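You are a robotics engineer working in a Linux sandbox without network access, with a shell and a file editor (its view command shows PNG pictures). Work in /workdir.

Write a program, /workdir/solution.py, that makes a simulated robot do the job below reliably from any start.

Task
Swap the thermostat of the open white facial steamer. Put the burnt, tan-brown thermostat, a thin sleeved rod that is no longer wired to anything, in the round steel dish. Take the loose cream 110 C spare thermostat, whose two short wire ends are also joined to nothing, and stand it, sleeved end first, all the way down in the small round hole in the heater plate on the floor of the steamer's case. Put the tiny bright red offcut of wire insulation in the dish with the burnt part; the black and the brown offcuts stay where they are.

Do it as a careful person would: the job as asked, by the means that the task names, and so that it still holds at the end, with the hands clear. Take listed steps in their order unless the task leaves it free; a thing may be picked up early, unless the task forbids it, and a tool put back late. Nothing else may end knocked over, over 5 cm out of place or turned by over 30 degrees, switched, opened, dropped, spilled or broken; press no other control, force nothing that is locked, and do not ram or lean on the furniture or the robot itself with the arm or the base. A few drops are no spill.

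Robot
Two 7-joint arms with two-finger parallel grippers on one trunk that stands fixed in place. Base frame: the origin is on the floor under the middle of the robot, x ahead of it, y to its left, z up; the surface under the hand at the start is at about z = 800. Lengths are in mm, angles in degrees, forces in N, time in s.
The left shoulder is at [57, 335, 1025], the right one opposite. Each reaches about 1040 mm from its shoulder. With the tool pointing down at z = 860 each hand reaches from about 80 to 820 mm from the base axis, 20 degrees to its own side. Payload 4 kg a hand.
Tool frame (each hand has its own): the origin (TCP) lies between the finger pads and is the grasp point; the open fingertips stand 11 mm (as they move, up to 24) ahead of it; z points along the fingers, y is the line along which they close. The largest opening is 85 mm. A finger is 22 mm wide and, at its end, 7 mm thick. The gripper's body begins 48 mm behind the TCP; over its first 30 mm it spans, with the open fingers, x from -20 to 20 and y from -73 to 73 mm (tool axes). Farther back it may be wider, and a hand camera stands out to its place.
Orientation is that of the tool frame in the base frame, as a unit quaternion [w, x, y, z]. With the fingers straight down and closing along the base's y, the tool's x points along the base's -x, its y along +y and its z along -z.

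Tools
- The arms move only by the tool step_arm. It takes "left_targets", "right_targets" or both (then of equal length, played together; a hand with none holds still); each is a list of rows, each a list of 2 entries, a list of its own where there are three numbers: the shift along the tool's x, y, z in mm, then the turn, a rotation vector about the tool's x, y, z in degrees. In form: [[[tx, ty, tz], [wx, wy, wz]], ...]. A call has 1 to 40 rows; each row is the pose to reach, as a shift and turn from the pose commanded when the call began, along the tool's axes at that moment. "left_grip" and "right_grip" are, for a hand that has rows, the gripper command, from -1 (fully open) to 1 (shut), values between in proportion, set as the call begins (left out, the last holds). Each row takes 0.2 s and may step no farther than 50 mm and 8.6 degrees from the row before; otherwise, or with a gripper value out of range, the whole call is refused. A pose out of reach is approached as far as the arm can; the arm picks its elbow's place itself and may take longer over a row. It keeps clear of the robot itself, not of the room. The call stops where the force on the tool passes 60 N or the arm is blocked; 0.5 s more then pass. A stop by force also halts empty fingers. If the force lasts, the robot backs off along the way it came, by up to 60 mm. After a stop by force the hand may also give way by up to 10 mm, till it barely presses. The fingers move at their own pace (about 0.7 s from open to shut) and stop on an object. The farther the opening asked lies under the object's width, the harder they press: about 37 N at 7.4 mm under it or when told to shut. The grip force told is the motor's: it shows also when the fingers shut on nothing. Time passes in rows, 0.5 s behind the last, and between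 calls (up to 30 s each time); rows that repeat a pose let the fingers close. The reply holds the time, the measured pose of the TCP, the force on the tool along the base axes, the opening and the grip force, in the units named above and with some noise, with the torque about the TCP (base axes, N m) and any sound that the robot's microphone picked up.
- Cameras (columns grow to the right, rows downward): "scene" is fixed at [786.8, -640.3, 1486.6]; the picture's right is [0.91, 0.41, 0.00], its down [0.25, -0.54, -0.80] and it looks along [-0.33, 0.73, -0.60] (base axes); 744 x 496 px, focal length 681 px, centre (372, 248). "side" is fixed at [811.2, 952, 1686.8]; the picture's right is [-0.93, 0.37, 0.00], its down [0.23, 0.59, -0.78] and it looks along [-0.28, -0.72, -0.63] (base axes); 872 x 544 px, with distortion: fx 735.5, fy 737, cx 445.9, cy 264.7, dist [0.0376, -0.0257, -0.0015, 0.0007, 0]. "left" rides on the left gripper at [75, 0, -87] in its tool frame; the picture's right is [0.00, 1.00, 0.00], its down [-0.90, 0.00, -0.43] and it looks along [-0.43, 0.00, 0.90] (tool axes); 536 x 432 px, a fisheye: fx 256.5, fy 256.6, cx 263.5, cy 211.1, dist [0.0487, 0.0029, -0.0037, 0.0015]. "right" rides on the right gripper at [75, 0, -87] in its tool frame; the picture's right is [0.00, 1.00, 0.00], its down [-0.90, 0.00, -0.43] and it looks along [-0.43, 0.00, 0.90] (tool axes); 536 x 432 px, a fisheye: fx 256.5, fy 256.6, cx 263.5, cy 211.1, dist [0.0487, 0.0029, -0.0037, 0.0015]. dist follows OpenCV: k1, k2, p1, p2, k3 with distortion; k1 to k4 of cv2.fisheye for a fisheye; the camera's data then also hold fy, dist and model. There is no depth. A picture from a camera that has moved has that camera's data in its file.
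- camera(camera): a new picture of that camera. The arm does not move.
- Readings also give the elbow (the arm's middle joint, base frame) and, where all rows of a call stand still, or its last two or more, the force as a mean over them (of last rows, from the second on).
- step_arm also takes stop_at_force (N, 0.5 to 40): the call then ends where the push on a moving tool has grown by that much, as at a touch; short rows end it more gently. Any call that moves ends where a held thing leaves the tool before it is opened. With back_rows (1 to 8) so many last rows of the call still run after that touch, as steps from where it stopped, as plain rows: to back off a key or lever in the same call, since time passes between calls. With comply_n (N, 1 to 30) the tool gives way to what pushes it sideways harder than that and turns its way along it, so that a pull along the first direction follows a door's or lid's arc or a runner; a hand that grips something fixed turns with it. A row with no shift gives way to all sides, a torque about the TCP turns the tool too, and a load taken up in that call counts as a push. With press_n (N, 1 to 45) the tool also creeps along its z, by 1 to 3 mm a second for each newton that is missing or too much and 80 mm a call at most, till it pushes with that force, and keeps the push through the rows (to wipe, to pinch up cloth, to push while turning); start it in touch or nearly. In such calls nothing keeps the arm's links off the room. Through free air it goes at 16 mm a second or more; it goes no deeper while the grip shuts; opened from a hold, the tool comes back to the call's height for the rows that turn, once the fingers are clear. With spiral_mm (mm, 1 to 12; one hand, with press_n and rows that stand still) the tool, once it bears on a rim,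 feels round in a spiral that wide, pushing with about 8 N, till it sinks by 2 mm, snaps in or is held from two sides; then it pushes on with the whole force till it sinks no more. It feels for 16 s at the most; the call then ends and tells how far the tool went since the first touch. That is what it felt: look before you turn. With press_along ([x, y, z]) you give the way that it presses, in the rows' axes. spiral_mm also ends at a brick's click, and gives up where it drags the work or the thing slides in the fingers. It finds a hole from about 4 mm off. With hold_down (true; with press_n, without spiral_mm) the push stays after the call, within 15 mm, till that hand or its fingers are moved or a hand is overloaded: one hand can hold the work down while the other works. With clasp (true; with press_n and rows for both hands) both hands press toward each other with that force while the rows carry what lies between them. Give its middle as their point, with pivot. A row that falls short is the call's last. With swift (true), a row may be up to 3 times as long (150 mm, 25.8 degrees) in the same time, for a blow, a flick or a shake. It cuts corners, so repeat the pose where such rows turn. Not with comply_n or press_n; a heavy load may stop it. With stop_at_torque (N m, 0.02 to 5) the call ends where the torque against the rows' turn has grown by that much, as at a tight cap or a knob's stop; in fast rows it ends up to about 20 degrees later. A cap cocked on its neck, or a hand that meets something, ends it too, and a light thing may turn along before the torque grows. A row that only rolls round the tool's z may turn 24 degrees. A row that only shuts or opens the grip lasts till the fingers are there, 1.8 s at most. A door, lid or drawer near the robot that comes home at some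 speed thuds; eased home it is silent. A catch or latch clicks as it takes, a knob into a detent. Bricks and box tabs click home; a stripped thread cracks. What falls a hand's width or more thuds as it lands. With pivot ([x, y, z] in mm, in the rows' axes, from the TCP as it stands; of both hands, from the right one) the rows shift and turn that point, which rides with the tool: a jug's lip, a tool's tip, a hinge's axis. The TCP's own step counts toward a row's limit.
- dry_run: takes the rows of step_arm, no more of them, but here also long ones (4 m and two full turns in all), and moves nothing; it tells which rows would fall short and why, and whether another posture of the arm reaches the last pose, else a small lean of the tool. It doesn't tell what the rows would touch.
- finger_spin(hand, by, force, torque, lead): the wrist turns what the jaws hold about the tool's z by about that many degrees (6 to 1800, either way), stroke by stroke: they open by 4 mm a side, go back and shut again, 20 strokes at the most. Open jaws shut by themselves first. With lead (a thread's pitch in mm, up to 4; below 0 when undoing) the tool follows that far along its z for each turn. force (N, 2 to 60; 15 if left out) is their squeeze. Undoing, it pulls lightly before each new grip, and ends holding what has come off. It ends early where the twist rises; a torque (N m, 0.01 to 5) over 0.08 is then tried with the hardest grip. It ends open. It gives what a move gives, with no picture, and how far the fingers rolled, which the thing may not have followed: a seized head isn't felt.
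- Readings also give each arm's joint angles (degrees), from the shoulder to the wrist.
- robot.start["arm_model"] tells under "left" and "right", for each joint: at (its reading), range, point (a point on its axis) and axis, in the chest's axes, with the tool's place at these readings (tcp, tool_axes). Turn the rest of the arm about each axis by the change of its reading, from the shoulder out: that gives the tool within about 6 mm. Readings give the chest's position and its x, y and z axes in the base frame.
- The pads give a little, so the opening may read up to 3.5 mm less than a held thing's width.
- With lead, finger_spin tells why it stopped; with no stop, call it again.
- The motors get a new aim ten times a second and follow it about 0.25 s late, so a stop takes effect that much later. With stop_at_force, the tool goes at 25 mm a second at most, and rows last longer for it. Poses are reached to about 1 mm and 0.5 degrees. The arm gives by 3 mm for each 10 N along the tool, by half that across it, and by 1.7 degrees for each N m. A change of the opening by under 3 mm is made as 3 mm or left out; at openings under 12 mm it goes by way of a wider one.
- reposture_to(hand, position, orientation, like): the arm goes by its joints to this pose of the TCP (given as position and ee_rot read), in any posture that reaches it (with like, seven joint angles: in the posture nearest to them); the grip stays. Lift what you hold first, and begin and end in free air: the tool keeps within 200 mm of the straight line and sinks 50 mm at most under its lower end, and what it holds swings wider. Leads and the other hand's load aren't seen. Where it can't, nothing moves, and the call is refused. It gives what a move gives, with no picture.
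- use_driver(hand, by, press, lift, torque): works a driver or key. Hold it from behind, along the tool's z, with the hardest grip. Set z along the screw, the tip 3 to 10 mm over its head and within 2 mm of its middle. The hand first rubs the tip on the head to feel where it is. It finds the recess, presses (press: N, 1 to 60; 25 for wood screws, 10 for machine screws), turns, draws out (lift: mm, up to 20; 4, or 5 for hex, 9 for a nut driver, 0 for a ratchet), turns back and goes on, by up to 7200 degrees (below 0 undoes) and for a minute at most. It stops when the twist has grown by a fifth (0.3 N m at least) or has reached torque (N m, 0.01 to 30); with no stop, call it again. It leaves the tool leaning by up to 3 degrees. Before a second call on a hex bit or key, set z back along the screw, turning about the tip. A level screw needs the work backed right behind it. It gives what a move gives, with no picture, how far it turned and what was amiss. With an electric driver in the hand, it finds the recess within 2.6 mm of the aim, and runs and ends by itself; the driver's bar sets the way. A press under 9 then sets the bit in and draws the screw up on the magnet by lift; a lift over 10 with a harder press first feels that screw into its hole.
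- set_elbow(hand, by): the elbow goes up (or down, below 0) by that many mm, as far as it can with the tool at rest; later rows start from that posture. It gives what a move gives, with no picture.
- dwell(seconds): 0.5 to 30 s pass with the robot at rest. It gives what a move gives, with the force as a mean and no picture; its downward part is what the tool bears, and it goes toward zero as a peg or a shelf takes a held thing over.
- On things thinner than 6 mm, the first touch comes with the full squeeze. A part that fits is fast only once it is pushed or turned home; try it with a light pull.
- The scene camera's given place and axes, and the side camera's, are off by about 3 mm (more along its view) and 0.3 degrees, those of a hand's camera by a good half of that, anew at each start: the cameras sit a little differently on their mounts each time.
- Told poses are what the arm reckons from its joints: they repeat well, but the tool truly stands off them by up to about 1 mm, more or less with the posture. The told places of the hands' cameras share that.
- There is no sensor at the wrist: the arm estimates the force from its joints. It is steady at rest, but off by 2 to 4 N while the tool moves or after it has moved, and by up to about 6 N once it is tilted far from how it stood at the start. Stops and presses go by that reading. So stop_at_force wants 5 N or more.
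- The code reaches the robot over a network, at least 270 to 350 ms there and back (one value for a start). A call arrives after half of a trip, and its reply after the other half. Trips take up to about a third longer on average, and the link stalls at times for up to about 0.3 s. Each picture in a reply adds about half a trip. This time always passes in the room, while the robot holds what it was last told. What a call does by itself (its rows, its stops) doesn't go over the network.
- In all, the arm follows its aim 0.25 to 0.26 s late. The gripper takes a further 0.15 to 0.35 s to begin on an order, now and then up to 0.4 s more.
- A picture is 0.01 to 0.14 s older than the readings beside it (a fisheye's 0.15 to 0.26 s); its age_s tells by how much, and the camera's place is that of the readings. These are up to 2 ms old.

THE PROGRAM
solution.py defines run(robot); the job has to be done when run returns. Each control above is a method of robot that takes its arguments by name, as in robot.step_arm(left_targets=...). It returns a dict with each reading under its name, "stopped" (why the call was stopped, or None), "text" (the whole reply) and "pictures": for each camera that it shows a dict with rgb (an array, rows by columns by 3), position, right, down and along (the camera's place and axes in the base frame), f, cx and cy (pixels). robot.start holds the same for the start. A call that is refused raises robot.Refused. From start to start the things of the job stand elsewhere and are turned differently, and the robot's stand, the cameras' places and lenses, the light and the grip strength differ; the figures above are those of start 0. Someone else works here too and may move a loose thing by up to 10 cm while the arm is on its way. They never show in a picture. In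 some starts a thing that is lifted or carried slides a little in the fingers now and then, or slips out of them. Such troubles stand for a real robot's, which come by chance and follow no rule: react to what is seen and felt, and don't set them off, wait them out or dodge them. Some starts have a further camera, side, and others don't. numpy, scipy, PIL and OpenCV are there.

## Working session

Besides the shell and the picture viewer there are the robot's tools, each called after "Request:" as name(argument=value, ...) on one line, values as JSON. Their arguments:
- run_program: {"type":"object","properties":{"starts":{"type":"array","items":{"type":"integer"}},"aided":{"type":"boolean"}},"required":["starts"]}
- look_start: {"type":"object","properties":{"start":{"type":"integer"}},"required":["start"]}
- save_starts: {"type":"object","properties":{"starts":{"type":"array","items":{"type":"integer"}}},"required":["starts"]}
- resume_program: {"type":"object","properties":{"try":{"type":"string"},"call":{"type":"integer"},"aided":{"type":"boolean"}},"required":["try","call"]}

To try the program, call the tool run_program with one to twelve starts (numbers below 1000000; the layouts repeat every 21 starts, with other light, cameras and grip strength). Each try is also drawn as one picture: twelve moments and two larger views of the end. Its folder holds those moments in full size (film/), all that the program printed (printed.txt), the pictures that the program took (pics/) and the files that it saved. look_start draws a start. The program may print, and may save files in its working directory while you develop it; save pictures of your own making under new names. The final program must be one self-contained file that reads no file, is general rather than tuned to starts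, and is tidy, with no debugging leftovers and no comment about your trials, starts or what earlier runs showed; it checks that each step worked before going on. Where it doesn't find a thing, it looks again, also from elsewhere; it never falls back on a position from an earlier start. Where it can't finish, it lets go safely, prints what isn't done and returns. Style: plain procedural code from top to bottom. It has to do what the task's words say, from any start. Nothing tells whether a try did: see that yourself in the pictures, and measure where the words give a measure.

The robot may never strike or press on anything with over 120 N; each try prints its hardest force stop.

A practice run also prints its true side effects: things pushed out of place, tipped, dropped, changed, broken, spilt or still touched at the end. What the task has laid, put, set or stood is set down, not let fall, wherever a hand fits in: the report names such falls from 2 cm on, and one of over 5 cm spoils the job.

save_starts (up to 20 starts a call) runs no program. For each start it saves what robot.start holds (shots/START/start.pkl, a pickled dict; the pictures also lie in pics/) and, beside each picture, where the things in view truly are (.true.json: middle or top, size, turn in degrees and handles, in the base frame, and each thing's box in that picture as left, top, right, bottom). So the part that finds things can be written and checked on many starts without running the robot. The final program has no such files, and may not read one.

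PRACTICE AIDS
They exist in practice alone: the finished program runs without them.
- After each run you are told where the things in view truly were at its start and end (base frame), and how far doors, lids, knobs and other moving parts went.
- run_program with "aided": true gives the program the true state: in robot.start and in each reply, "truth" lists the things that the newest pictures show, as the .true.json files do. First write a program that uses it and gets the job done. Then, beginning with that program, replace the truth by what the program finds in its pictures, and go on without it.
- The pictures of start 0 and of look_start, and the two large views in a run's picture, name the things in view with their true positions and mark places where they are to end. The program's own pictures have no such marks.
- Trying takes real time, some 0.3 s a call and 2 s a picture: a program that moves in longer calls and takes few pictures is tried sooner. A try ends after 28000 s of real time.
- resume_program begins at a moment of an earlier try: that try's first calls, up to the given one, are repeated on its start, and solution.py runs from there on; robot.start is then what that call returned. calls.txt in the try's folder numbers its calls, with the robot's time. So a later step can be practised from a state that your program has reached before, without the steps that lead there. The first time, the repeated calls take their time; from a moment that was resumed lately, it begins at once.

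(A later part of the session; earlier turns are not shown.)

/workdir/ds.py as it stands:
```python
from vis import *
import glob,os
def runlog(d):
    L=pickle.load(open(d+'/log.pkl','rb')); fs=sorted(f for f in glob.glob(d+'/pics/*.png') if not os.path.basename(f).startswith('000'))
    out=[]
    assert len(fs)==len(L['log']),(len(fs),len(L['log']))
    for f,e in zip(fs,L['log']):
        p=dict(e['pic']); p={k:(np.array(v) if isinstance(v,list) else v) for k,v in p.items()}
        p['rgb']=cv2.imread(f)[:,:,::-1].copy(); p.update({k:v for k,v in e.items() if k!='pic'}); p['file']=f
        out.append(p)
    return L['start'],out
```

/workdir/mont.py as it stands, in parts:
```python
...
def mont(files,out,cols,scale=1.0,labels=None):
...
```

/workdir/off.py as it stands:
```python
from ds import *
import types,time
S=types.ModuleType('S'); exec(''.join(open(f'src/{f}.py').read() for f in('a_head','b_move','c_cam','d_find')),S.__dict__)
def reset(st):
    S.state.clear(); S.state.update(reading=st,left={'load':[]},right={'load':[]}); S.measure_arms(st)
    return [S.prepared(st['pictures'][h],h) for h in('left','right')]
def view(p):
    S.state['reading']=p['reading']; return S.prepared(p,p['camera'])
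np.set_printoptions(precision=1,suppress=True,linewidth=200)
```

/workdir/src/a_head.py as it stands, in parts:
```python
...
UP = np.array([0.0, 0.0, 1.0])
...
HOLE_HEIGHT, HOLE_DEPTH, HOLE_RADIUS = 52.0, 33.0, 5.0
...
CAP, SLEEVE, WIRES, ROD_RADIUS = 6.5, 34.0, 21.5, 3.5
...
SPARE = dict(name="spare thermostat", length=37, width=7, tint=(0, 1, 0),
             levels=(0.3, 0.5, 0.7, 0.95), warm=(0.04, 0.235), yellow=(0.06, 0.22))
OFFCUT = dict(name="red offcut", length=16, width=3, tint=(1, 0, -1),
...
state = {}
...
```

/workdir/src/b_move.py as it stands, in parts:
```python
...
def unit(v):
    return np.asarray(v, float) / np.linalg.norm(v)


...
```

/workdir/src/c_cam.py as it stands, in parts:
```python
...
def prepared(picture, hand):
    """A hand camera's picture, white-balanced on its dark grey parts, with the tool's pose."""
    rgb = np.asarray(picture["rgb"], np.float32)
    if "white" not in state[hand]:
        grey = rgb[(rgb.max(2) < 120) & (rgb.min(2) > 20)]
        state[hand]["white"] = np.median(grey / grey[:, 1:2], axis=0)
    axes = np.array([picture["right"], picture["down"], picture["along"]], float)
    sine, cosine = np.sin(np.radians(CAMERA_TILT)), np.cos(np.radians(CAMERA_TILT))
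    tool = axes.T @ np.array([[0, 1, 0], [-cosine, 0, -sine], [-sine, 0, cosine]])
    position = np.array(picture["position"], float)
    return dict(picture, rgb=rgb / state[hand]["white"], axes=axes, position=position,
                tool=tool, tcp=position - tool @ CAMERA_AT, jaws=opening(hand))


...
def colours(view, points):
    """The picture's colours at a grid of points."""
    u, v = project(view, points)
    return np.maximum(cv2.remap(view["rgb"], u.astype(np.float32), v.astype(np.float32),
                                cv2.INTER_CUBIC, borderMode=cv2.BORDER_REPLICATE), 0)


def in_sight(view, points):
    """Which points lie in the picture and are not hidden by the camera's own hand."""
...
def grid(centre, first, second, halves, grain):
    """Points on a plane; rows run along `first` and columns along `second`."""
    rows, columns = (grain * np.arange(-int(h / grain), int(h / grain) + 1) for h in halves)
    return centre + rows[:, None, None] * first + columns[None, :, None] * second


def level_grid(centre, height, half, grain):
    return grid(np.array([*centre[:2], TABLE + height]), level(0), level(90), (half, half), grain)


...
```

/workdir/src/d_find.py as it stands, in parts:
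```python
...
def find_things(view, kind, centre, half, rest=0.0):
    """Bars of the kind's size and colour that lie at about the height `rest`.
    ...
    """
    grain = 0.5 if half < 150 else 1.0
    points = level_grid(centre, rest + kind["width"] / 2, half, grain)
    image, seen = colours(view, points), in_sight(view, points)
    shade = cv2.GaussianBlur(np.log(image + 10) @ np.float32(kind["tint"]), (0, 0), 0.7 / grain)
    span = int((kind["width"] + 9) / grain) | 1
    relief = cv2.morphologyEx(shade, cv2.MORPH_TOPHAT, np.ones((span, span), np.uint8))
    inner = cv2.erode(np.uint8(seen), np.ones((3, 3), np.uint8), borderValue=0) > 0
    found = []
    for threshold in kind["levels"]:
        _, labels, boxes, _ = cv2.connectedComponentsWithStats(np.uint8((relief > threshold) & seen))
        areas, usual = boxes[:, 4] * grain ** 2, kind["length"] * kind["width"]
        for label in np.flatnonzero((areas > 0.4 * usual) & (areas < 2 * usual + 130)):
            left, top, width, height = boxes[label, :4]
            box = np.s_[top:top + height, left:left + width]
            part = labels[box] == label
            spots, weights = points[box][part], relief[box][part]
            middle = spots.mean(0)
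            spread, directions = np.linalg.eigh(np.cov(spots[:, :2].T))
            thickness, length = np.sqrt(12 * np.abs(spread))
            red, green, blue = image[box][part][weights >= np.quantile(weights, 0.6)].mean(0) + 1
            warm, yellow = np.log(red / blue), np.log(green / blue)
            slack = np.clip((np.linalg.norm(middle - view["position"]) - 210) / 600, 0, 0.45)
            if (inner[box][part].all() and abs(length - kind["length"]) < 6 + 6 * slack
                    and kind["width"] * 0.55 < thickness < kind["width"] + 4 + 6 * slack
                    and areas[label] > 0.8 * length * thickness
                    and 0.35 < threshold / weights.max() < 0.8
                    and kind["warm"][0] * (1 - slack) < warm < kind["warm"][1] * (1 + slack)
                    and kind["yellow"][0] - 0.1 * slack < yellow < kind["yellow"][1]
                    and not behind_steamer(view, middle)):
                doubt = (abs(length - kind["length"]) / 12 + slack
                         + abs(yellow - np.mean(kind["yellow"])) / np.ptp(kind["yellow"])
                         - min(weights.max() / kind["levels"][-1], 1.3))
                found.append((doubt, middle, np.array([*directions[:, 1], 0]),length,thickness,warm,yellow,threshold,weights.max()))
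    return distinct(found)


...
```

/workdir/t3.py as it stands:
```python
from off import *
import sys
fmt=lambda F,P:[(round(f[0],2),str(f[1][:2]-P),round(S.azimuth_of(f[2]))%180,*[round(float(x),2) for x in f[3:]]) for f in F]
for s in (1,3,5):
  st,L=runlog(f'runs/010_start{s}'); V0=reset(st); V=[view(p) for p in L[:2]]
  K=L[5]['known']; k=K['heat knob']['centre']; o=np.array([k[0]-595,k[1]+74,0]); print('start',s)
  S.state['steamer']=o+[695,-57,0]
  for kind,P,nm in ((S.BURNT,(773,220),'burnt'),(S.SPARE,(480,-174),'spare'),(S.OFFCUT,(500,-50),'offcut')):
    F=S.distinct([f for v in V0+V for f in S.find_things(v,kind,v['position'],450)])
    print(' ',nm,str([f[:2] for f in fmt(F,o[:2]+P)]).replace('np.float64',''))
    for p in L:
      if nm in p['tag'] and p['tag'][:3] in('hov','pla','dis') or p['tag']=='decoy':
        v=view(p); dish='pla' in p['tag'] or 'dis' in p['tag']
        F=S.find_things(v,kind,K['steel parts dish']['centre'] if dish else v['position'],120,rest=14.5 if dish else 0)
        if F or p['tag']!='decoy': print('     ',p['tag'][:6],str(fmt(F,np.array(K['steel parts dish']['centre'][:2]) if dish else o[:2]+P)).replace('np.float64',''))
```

```bash
cd /workdir && python3 -c "
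from off import *
st,L=runlog('runs/010_start3'); V0=reset(st); V=[view(p) for p in L[:2]]
ims=[]
for v in V0+V:
    pts=S.level_grid((480,-224),3.5,70,0.5); im=S.colours(v,pts); m=S.in_sight(v,pts); im[~m]=im[~m]*[1,1,.4]; ims.append(bgr(np.clip(im,0,255))[::-1,::-1])
for v in V0+V[1:]+[view(L[7])]:
    pts=S.level_grid(v['position'],3.5,420,3); im=S.colours(v,pts); m=S.in_sight(v,pts); im[~m]=im[~m]*[1,1,.2]; ims.append(bgr(np.clip(im,0,255),.6)[::-1,::-1])
mont(ims,'v/a.png',4,1.3)
"
```

```text
(no output)
```

View /workdir/v/a.png

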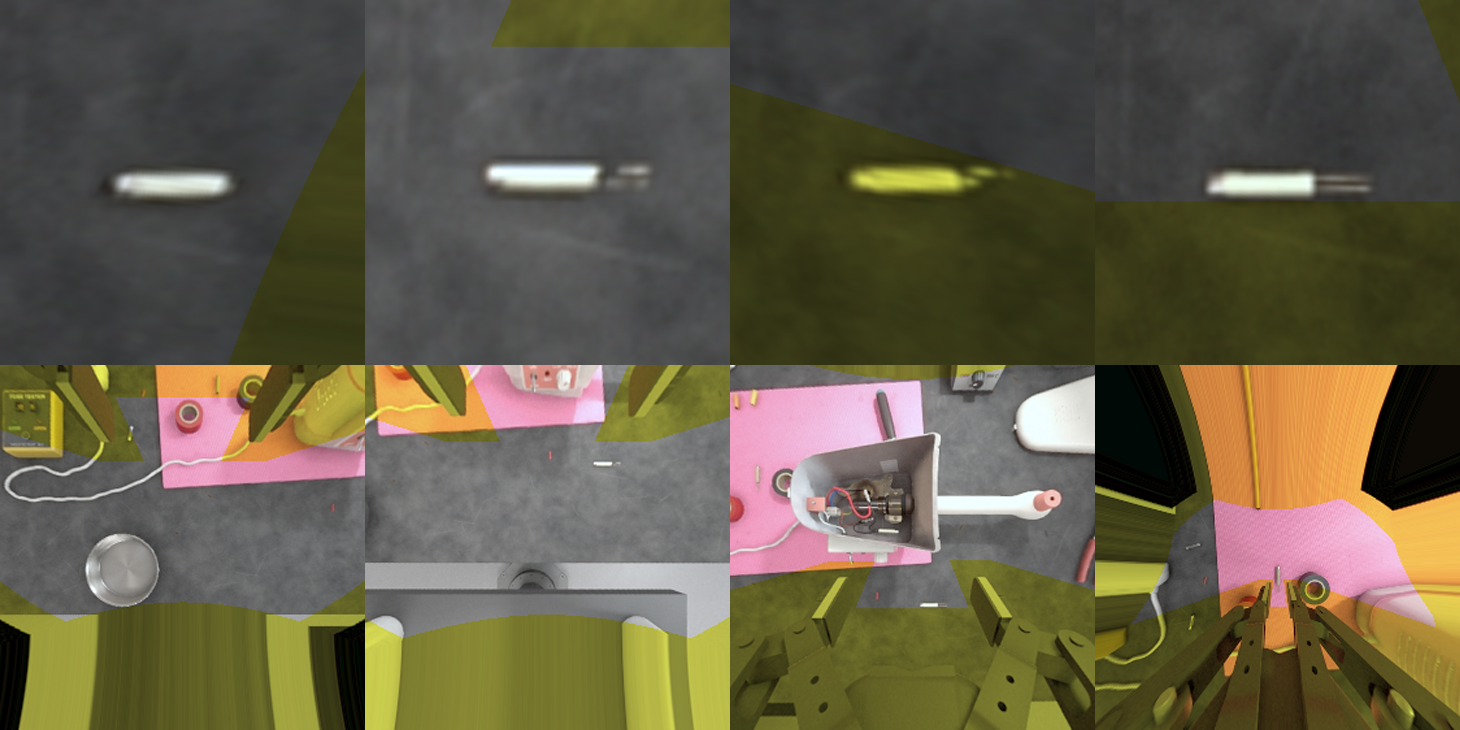

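```bash
cd /workdir && python3 - <<'EOF'
s=open('src/d_find.py').read()
s=s.replace('''            red, green, blue = image[box][part][weights >= np.quantile(weights, 0.6)].mean(0) + 1
''','''            shades = image[box][part][np.argsort(np.where(glare[box][part], 0, -weights))]
            red, green, blue = shades[:len(shades) // 3].mean(0) + 1
''')
s=s.replace('''    found = []
    for threshold in kind''','''    glare, found = (image * view["white"]).max(2) > 238, []
    for threshold in kind''')
s=s.replace('kind["yellow"][0] - 0.1 * slack','kind["yellow"][0] - 0.15 * slack')
s+='''

def wire_side(view, middle, direction):
    """The direction from the middle of a lying thermostat to its wire ends."""
    marks = []
    for way in (direction, -direction):
        points = grid(middle + 31 * way, way, np.cross(UP, way), (5, 7), 0.5)
        shade = np.log(colours(view, points).mean(2) + 10)
        relief = shade - cv2.blur(shade, (11, 1))
        marks.append(np.abs(cv2.blur(relief, (1, 9))[:, 6:-6]).mean())
    return (direction if marks[0] > marks[1] else -direction), marks


def sleeve_end(view, middle, way):
    """Where the cream sleeve ends on the line from its middle along `way`, or None."""
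    points = grid(middle + SLEEVE / 2 * way, way, unit(np.cross(way, view["position"] - middle)),
                  (19, 6), 0.5)
    shade = cv2.blur(np.log(colours(view, points)[..., 1] + 10), (7, 5))
    drop = (shade[:-8] - shade[8:]) * (shade[:-8] > shade.max() - 0.7)
    row, column = np.unravel_index(drop.argmax(), drop.shape)
    if drop[row, column] < 0.3:
        return None
    sight = unit(view["position"] - middle)
    end_face = ROD_RADIUS * abs(sight @ way) / np.linalg.norm(np.cross(sight, way))
    return points[row + 4, points.shape[1] // 2] - end_face * way


def disc_contrast(shade, grain, inner, outer):
    """For each cell, the mean of a disc about it less the mean of a ring about that."""
    reach = int(outer[1] / grain)
    radius = grain * np.hypot(*np.mgrid[-reach:reach + 1, -reach:reach + 1])
    disc, ring = radius < inner, (radius > outer[0]) & (radius < outer[1])
    return cv2.filter2D(shade, -1, disc / disc.sum() - ring / ring.sum())


def find_hole(view, near):
    """The middle of the black mouth of the hole, or None."""
    points = level_grid(near, HOLE_HEIGHT, 18, 0.25)
    shade = colours(view, points)[..., :2].mean(2)
    brass = np.median(shade)
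    contrast = disc_contrast(np.minimum(shade / brass, 0.9), 0.25, HOLE_RADIUS - 0.3, (5.3, 7.5))
    contrast[~in_sight(view, points) | (np.linalg.norm(points - near, axis=2) > 10)] = 0
    cell = np.unravel_index(contrast.argmin(), contrast.shape)
    return points[cell], contrast[cell]


def find_hanging_end(view, near, way):
    """The middle of the sleeve's lower end on a rod that points along `way` from the fingers."""
    aside = view["tool"][:, 1]
    points = grid(near, np.cross(aside, way), aside, (18, 10), 0.25)
    shade = np.log(colours(view, points)[..., 1:].mean(2) + 15)
    ahead, across = 0.25 * np.mgrid[-26:27, -26:27]
    radius = np.where(ahead > 0, np.hypot(ahead, across), np.abs(across)) + 9 * (ahead < -2)
    body, rim = radius < ROD_RADIUS - 0.5, (radius > ROD_RADIUS + 0.2) & (radius < ROD_RADIUS + 2.7)
    contrast = cv2.filter2D(shade, -1, body / body.sum() - rim / rim.sum())
    contrast[~in_sight(view, points + ROD_RADIUS * np.cross(aside, way))] = 0
    cell = np.unravel_index(contrast.argmax(), contrast.shape)
    return points[cell], contrast[cell], contrast, points
'''
open('src/d_find.py','w').write(s)
s=open('src/c_cam.py').read()
s=s.replace('''rgb=rgb / state[hand]["white"], axes=axes, position=position,
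                tool=tool,''','''rgb=rgb / state[hand]["white"], white=state[hand]["white"], axes=axes,
                position=position, tool=tool,''')
open('src/c_cam.py','w').write(s)
h=open('src/a_head.py').read()
h=h.replace('warm=(0.04, 0.235)','warm=(-0.05, 0.235)')
open('src/a_head.py','w').write(h)
EOF
python3 t3.py | grep -A1 spare
cat > t4.py <<'EOF'
from off import *
ims=[];lab=[]
for s in (1,3,5):
  st,L=runlog(f'runs/010_start{s}'); V0=reset(st)
  K=L[5]['known']; k=K['heat knob']['centre']; o=np.array([k[0]-595,k[1]+74,0]); print('start',s)
  S.state['steamer']=o+[695,-57,0]; H=o+[723,-40,852.]
  for p in L:
    v=view(p); t=p['known'].get('spare thermostat'); 
    if p['tag']=='hover spare thermostat':
        f=S.find_things(v,S.SPARE,v['position'],120)[0]; w,m=S.wire_side(v,f[1],f[2]); print(' wires',w,np.round(np.array(m)*100,1),'end',S.sleeve_end(v,f[1],w)-t['centre'])
    if p['tag'] in('held spare thermostat','offer'):
        w=v['tool'][:,0]; e=S.sleeve_end(v,v['tcp']+v['tool']@[10.5,0,20.5],w); print(' ',p['tag'],v['tool'].T@(e-v['tcp']),'true',(t['centre']-v['tcp'])@w+9.5)
    if p['tag'] in('hole','aim','seated'):
        h,c=S.find_hole(v,H); print(' ',p['tag'],h-H,round(float(c),2))
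    if p['tag'] in('passed','above','aim','aim3') and p['camera']=='right':
        way=v['tool']@[-np.sin(np.radians(15)),0,np.cos(np.radians(15))]; near=v['tcp']+v['tool'][:,2]*24+45.5*way
        e,c,C,P=S.find_hanging_end(v,near,way); print('  tip',p['tag'],v['tool'].T@(e-near),round(float(c),2),'true',v['tool'].T@(t['centre']+24.5*way-near))
        im=bgr(np.clip(S.colours(v,P),0,255),.6).copy(); r,cc=np.unravel_index(C.argmax(),C.shape); cv2.circle(im,(int(cc),int(r)),14,(0,0,255),1); ims.append(im[::-1]); lab.append(p['tag'])
mont(ims,'v/a.png',12,1.8,lab)
EOF
python3 t4.py
```

```text
  spare [((-0.68), '[3.6 1.3]'), ((0.7), '[257.4 853.2]'), ((0.76), '[257.8 811.7]')]
      hover  [((-1.19), '[-0.9  1.4]', 90, 36.51, 7.73, 0.11, 0.13, 0.7, 1.48)]
--
  spare [((-0.59), '[-0.6  4.8]'), ((0.23), '[209.9 230.8]'), ((0.51), '[303.6 402.2]'), ((0.58), '[259.6 853.1]'), ((0.69), '[260.1 811.5]'), ((0.81), '[ 211.9 -260.2]')]
      hover  [((-1.21), '[-0.4  2.2]', 90, 36.89, 7.61, 0.12, 0.13, 0.7, 1.52)]
--
  spare [((-0.49), '[1.5 4.1]'), ((0.26), '[262.8 814.9]'), ((0.43), '[-57.6 477. ]'), ((0.62), '[-175.9  506.6]')]
      hover  [((-1.13), '[1.9 2.1]', 90, 38.11, 7.79, 0.18, 0.15, 0.7, 1.52)]
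start 1
  hole [2.2 0.2 0. ] -0.7
  hole [2.8 1.  0. ] -0.72
  hole [2.8 1.8 0. ] -0.65
 wires [ 0. -1. -0.] [ 0.6 15.3] end [-0.8 -8.2 -0.5]
  held spare thermostat [25.4  0.  20.5] true 27.015507954330136
  offer [26.9  0.  20.5] true 26.862080555951657
  tip passed [1.  0.7 0.3] 0.8 true [-0.9 -0.7 -0.3]
  tip above [0.7 0.7 0.2] 1.39 true [-2.8  1.4  1.3]
  aim [3.2 1.  0. ] -0.67
  tip aim [0.7 1.  0.2] 1.68 true [-2.7  1.2  1.7]
  tip aim3 [0.2 0.7 0.1] 0.95 true [-2.4  1.5  1.3]
  seated [2.5 0.2 0. ] -0.7
  seated [3.  0.5 0. ] -0.63
  seated [2.5 1.2 0. ] -0.7
start 3
  hole [0.  0.8 0. ] -0.68
  hole [0.2 1.5 0. ] -0.66
  hole [0.2 2.2 0. ] -0.65
 wires [ 0. -1. -0.] [ 0.8 17.3] end [-0.3 -7.4 -0.5]
  held spare thermostat [24.4 -0.  20.5] true 27.542072133146025
  offer [26.4  0.  20.5] true 26.90116219753563
  tip passed [-0.5 -0.5 -0.1] 1.18 true [-1.3  1.2  1.5]
  tip above [-0.2  0.2 -0.1] 1.38 true [-1.3  0.6  1.5]
  aim [0.8 1.  0. ] -0.48
  tip aim [-0.5  0.5 -0.1] 1.5 true [-1.8  0.7  2. ]
  tip aim3 [-0.2 -0.  -0.1] 1.07 true [-1.2  0.2  2.1]
  seated [4.5 5.2 0. ] -0.13
  seated [2.  9.8 0. ] -0.18
  seated [2.  9.8 0. ] -0.18
start 5
  hole [2.5 1.5 0. ] -0.67
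  hole [2.2 1.2 0. ] -0.65
  hole [2.2 1.8 0. ] -0.61
 wires [ 0. -1. -0.] [ 1.2 15.8] end [ 1.9 -8.6 -0.5]
  held spare thermostat [25.4  0.  20.5] true 26.96067061066047
  offer [26.9 -0.  20.5] true 26.591240018495487
  tip passed [ 3.1 -1.3  0.8] 0.95 true [-0.1  1.5  0.9]
  tip above [ 3.4 -0.8  0.9] 1.35 true [-0.5  0.8  2. ]
  aim [3.5 1.8 0. ] -0.43
  tip aim [3.4 0.  0.9] 1.41 true [-0.3  0.1  2.2]
  tip aim3 [ 2.7 -0.2  0.7] 0.9 true [0.  0.1 2.2]
  seated [-0.5 -6.5  0. ] -0.08
  seated [6.5 7.5 0. ] -0.16
  seated [6.5 7.5 0. ] -0.12
```

View /workdir/v/a.png

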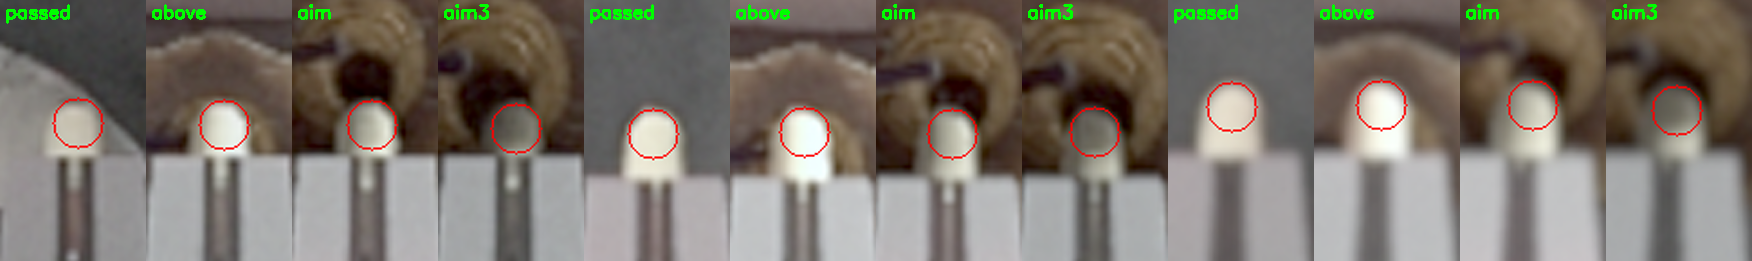

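```bash
cd /workdir && grep -h "short\|out of reach\|blocked" runs/0*/printed.txt | cut -c1-330 | sort | uniq | head -5; grep -h "red wire splice" runs/010_start[35]/printed.txt | cut -c1-330; grep -A14 "hover\|t=1[0-9][0-9].*pick" runs/010_start5/printed.txt | grep -v cam | cut -c1-200 | sed -n 3,16p
```

```text
right hand out of reach, approached as far as the arm can: row 5 (row 5: joint 6 at its end (1 is at the shoulder); short by 22.0 mm and 0.0 degrees)
{'name': 'red wire splice', 'centre': [707.0, -99.0, 877.0], 'size': [7.0, 4.0, 30.0], 'yaw': 103.0, 'tilt': 133, 'foot_top_z': [864.0, 889.0]}
{'name': 'spare thermostat', 'centre': [723.0, -90.0, 850.0], 'size': [7.0, 7.0, 62.0], 'yaw': 10.0, 'tilt': 0, 'foot_top_z': [819.0, 881.0]} {'name': 'red wire splice', 'centre': [708.0, -99.0, 882.0], 'size': [7.0, 4.0, 30.0], 'yaw': 107.0, 'tilt': 90, 'foot_top_z': [880.0, 884.0]}
{'name': 'red wire splice', 'centre': [707.0, -48.0, 877.0], 'size': [7.0, 4.0, 30.0], 'yaw': 101.0, 'tilt': 134, 'foot_top_z': [864.0, 890.0]}
{'name': 'spare thermostat', 'centre': [724.0, -40.0, 850.0], 'size': [7.0, 7.0, 62.0], 'yaw': 10.0, 'tilt': 0, 'foot_top_z': [819.0, 881.0]} {'name': 'red wire splice', 'centre': [710.0, -49.0, 882.0], 'size': [7.0, 4.0, 30.0], 'yaw': 109.0, 'tilt': 90, 'foot_top_z': [880.0, 884.0]}
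[77] t=123.9 travel<pick L[501.3, -50.5, 887.0] o=24.1 F=[0.7, 0.7, -0.8] 
[79] t=125.7 move<pick L[499.3, -49.9, 837.8] o=24.1 F=[0.3, -0.3, 0.0] 
[81] t=129.3 move<pick L[500.8, -49.9, 823.6] o=24.1 F=[0.9, 0.6, 0.3] ["stopped in row 11 (left hand): the force on the tool changed by as much as was asked; the commanded pose now lies on the row's 
[82] t=130.5 move<pick L[500.6, -50.0, 823.6] o=24.1 F=[1.8, 0.0, 2.6] 
[83] t=132.1 set_jaws<pick L[500.1, -49.0, 824.0] o=0.0 F=[0.3, 0.8, -0.5] ['stops so far: 1, the hardest at 60 N', 'stopped in row 1 (left hand): the force on the tool passed its limit at 60 N (the r
[84] t=133.5 move<pick L[500.4, -48.8, 886.6] o=0.0 F=[0.8, 0.4, -0.4] ['stops so far: 1, the hardest at 60 N']
[86] t=135.4 travel<pick L[497.5, -6.2, 886.2] o=24.1 F=[-0.3, 0.3, -0.7] ['stops so far: 1, the hardest at 60 N']
[88] t=137.4 move<pick L[498.0, -5.6, 838.0] o=24.1 F=[0.5, 0.4, -1.0] ['stops so far: 1, the hardest at 60 N']
[90] t=141.0 move<pick L[498.4, -6.1, 823.7] o=24.1 F=[0.1, 0.4, -0.2] ['stops so far: 1, the hardest at 60 N', "stopped in row 11 (left hand): the force on the tool changed by as much as was asked; t
[91] t=142.3 move<pick L[498.2, -6.1, 823.7] o=24.1 F=[-0.2, 1.4, 3.0] ['stops so far: 1, the hardest at 60 N']
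[92] t=143.9 set_jaws<pick L[498.8, -6.2, 824.0] o=3.1 F=[0.6, 1.6, 3.9] ['stops so far: 1, the hardest at 60 N']
[93] t=145.3 move<pick L[497.8, -6.6, 883.8] o=2.8 F=[1.3, 0.3, -1.5] ['stops so far: 1, the hardest at 60 N']
   in hand insulation offcut [-0.1 -0.3 22.8] 93.0 90
[95] t=149.2 travel<place L[423.5, 126.4, 900.1] o=2.8 F=[1.0, 0.0, -0.8] ['stops so far: 1, the hardest at 60 N']
```

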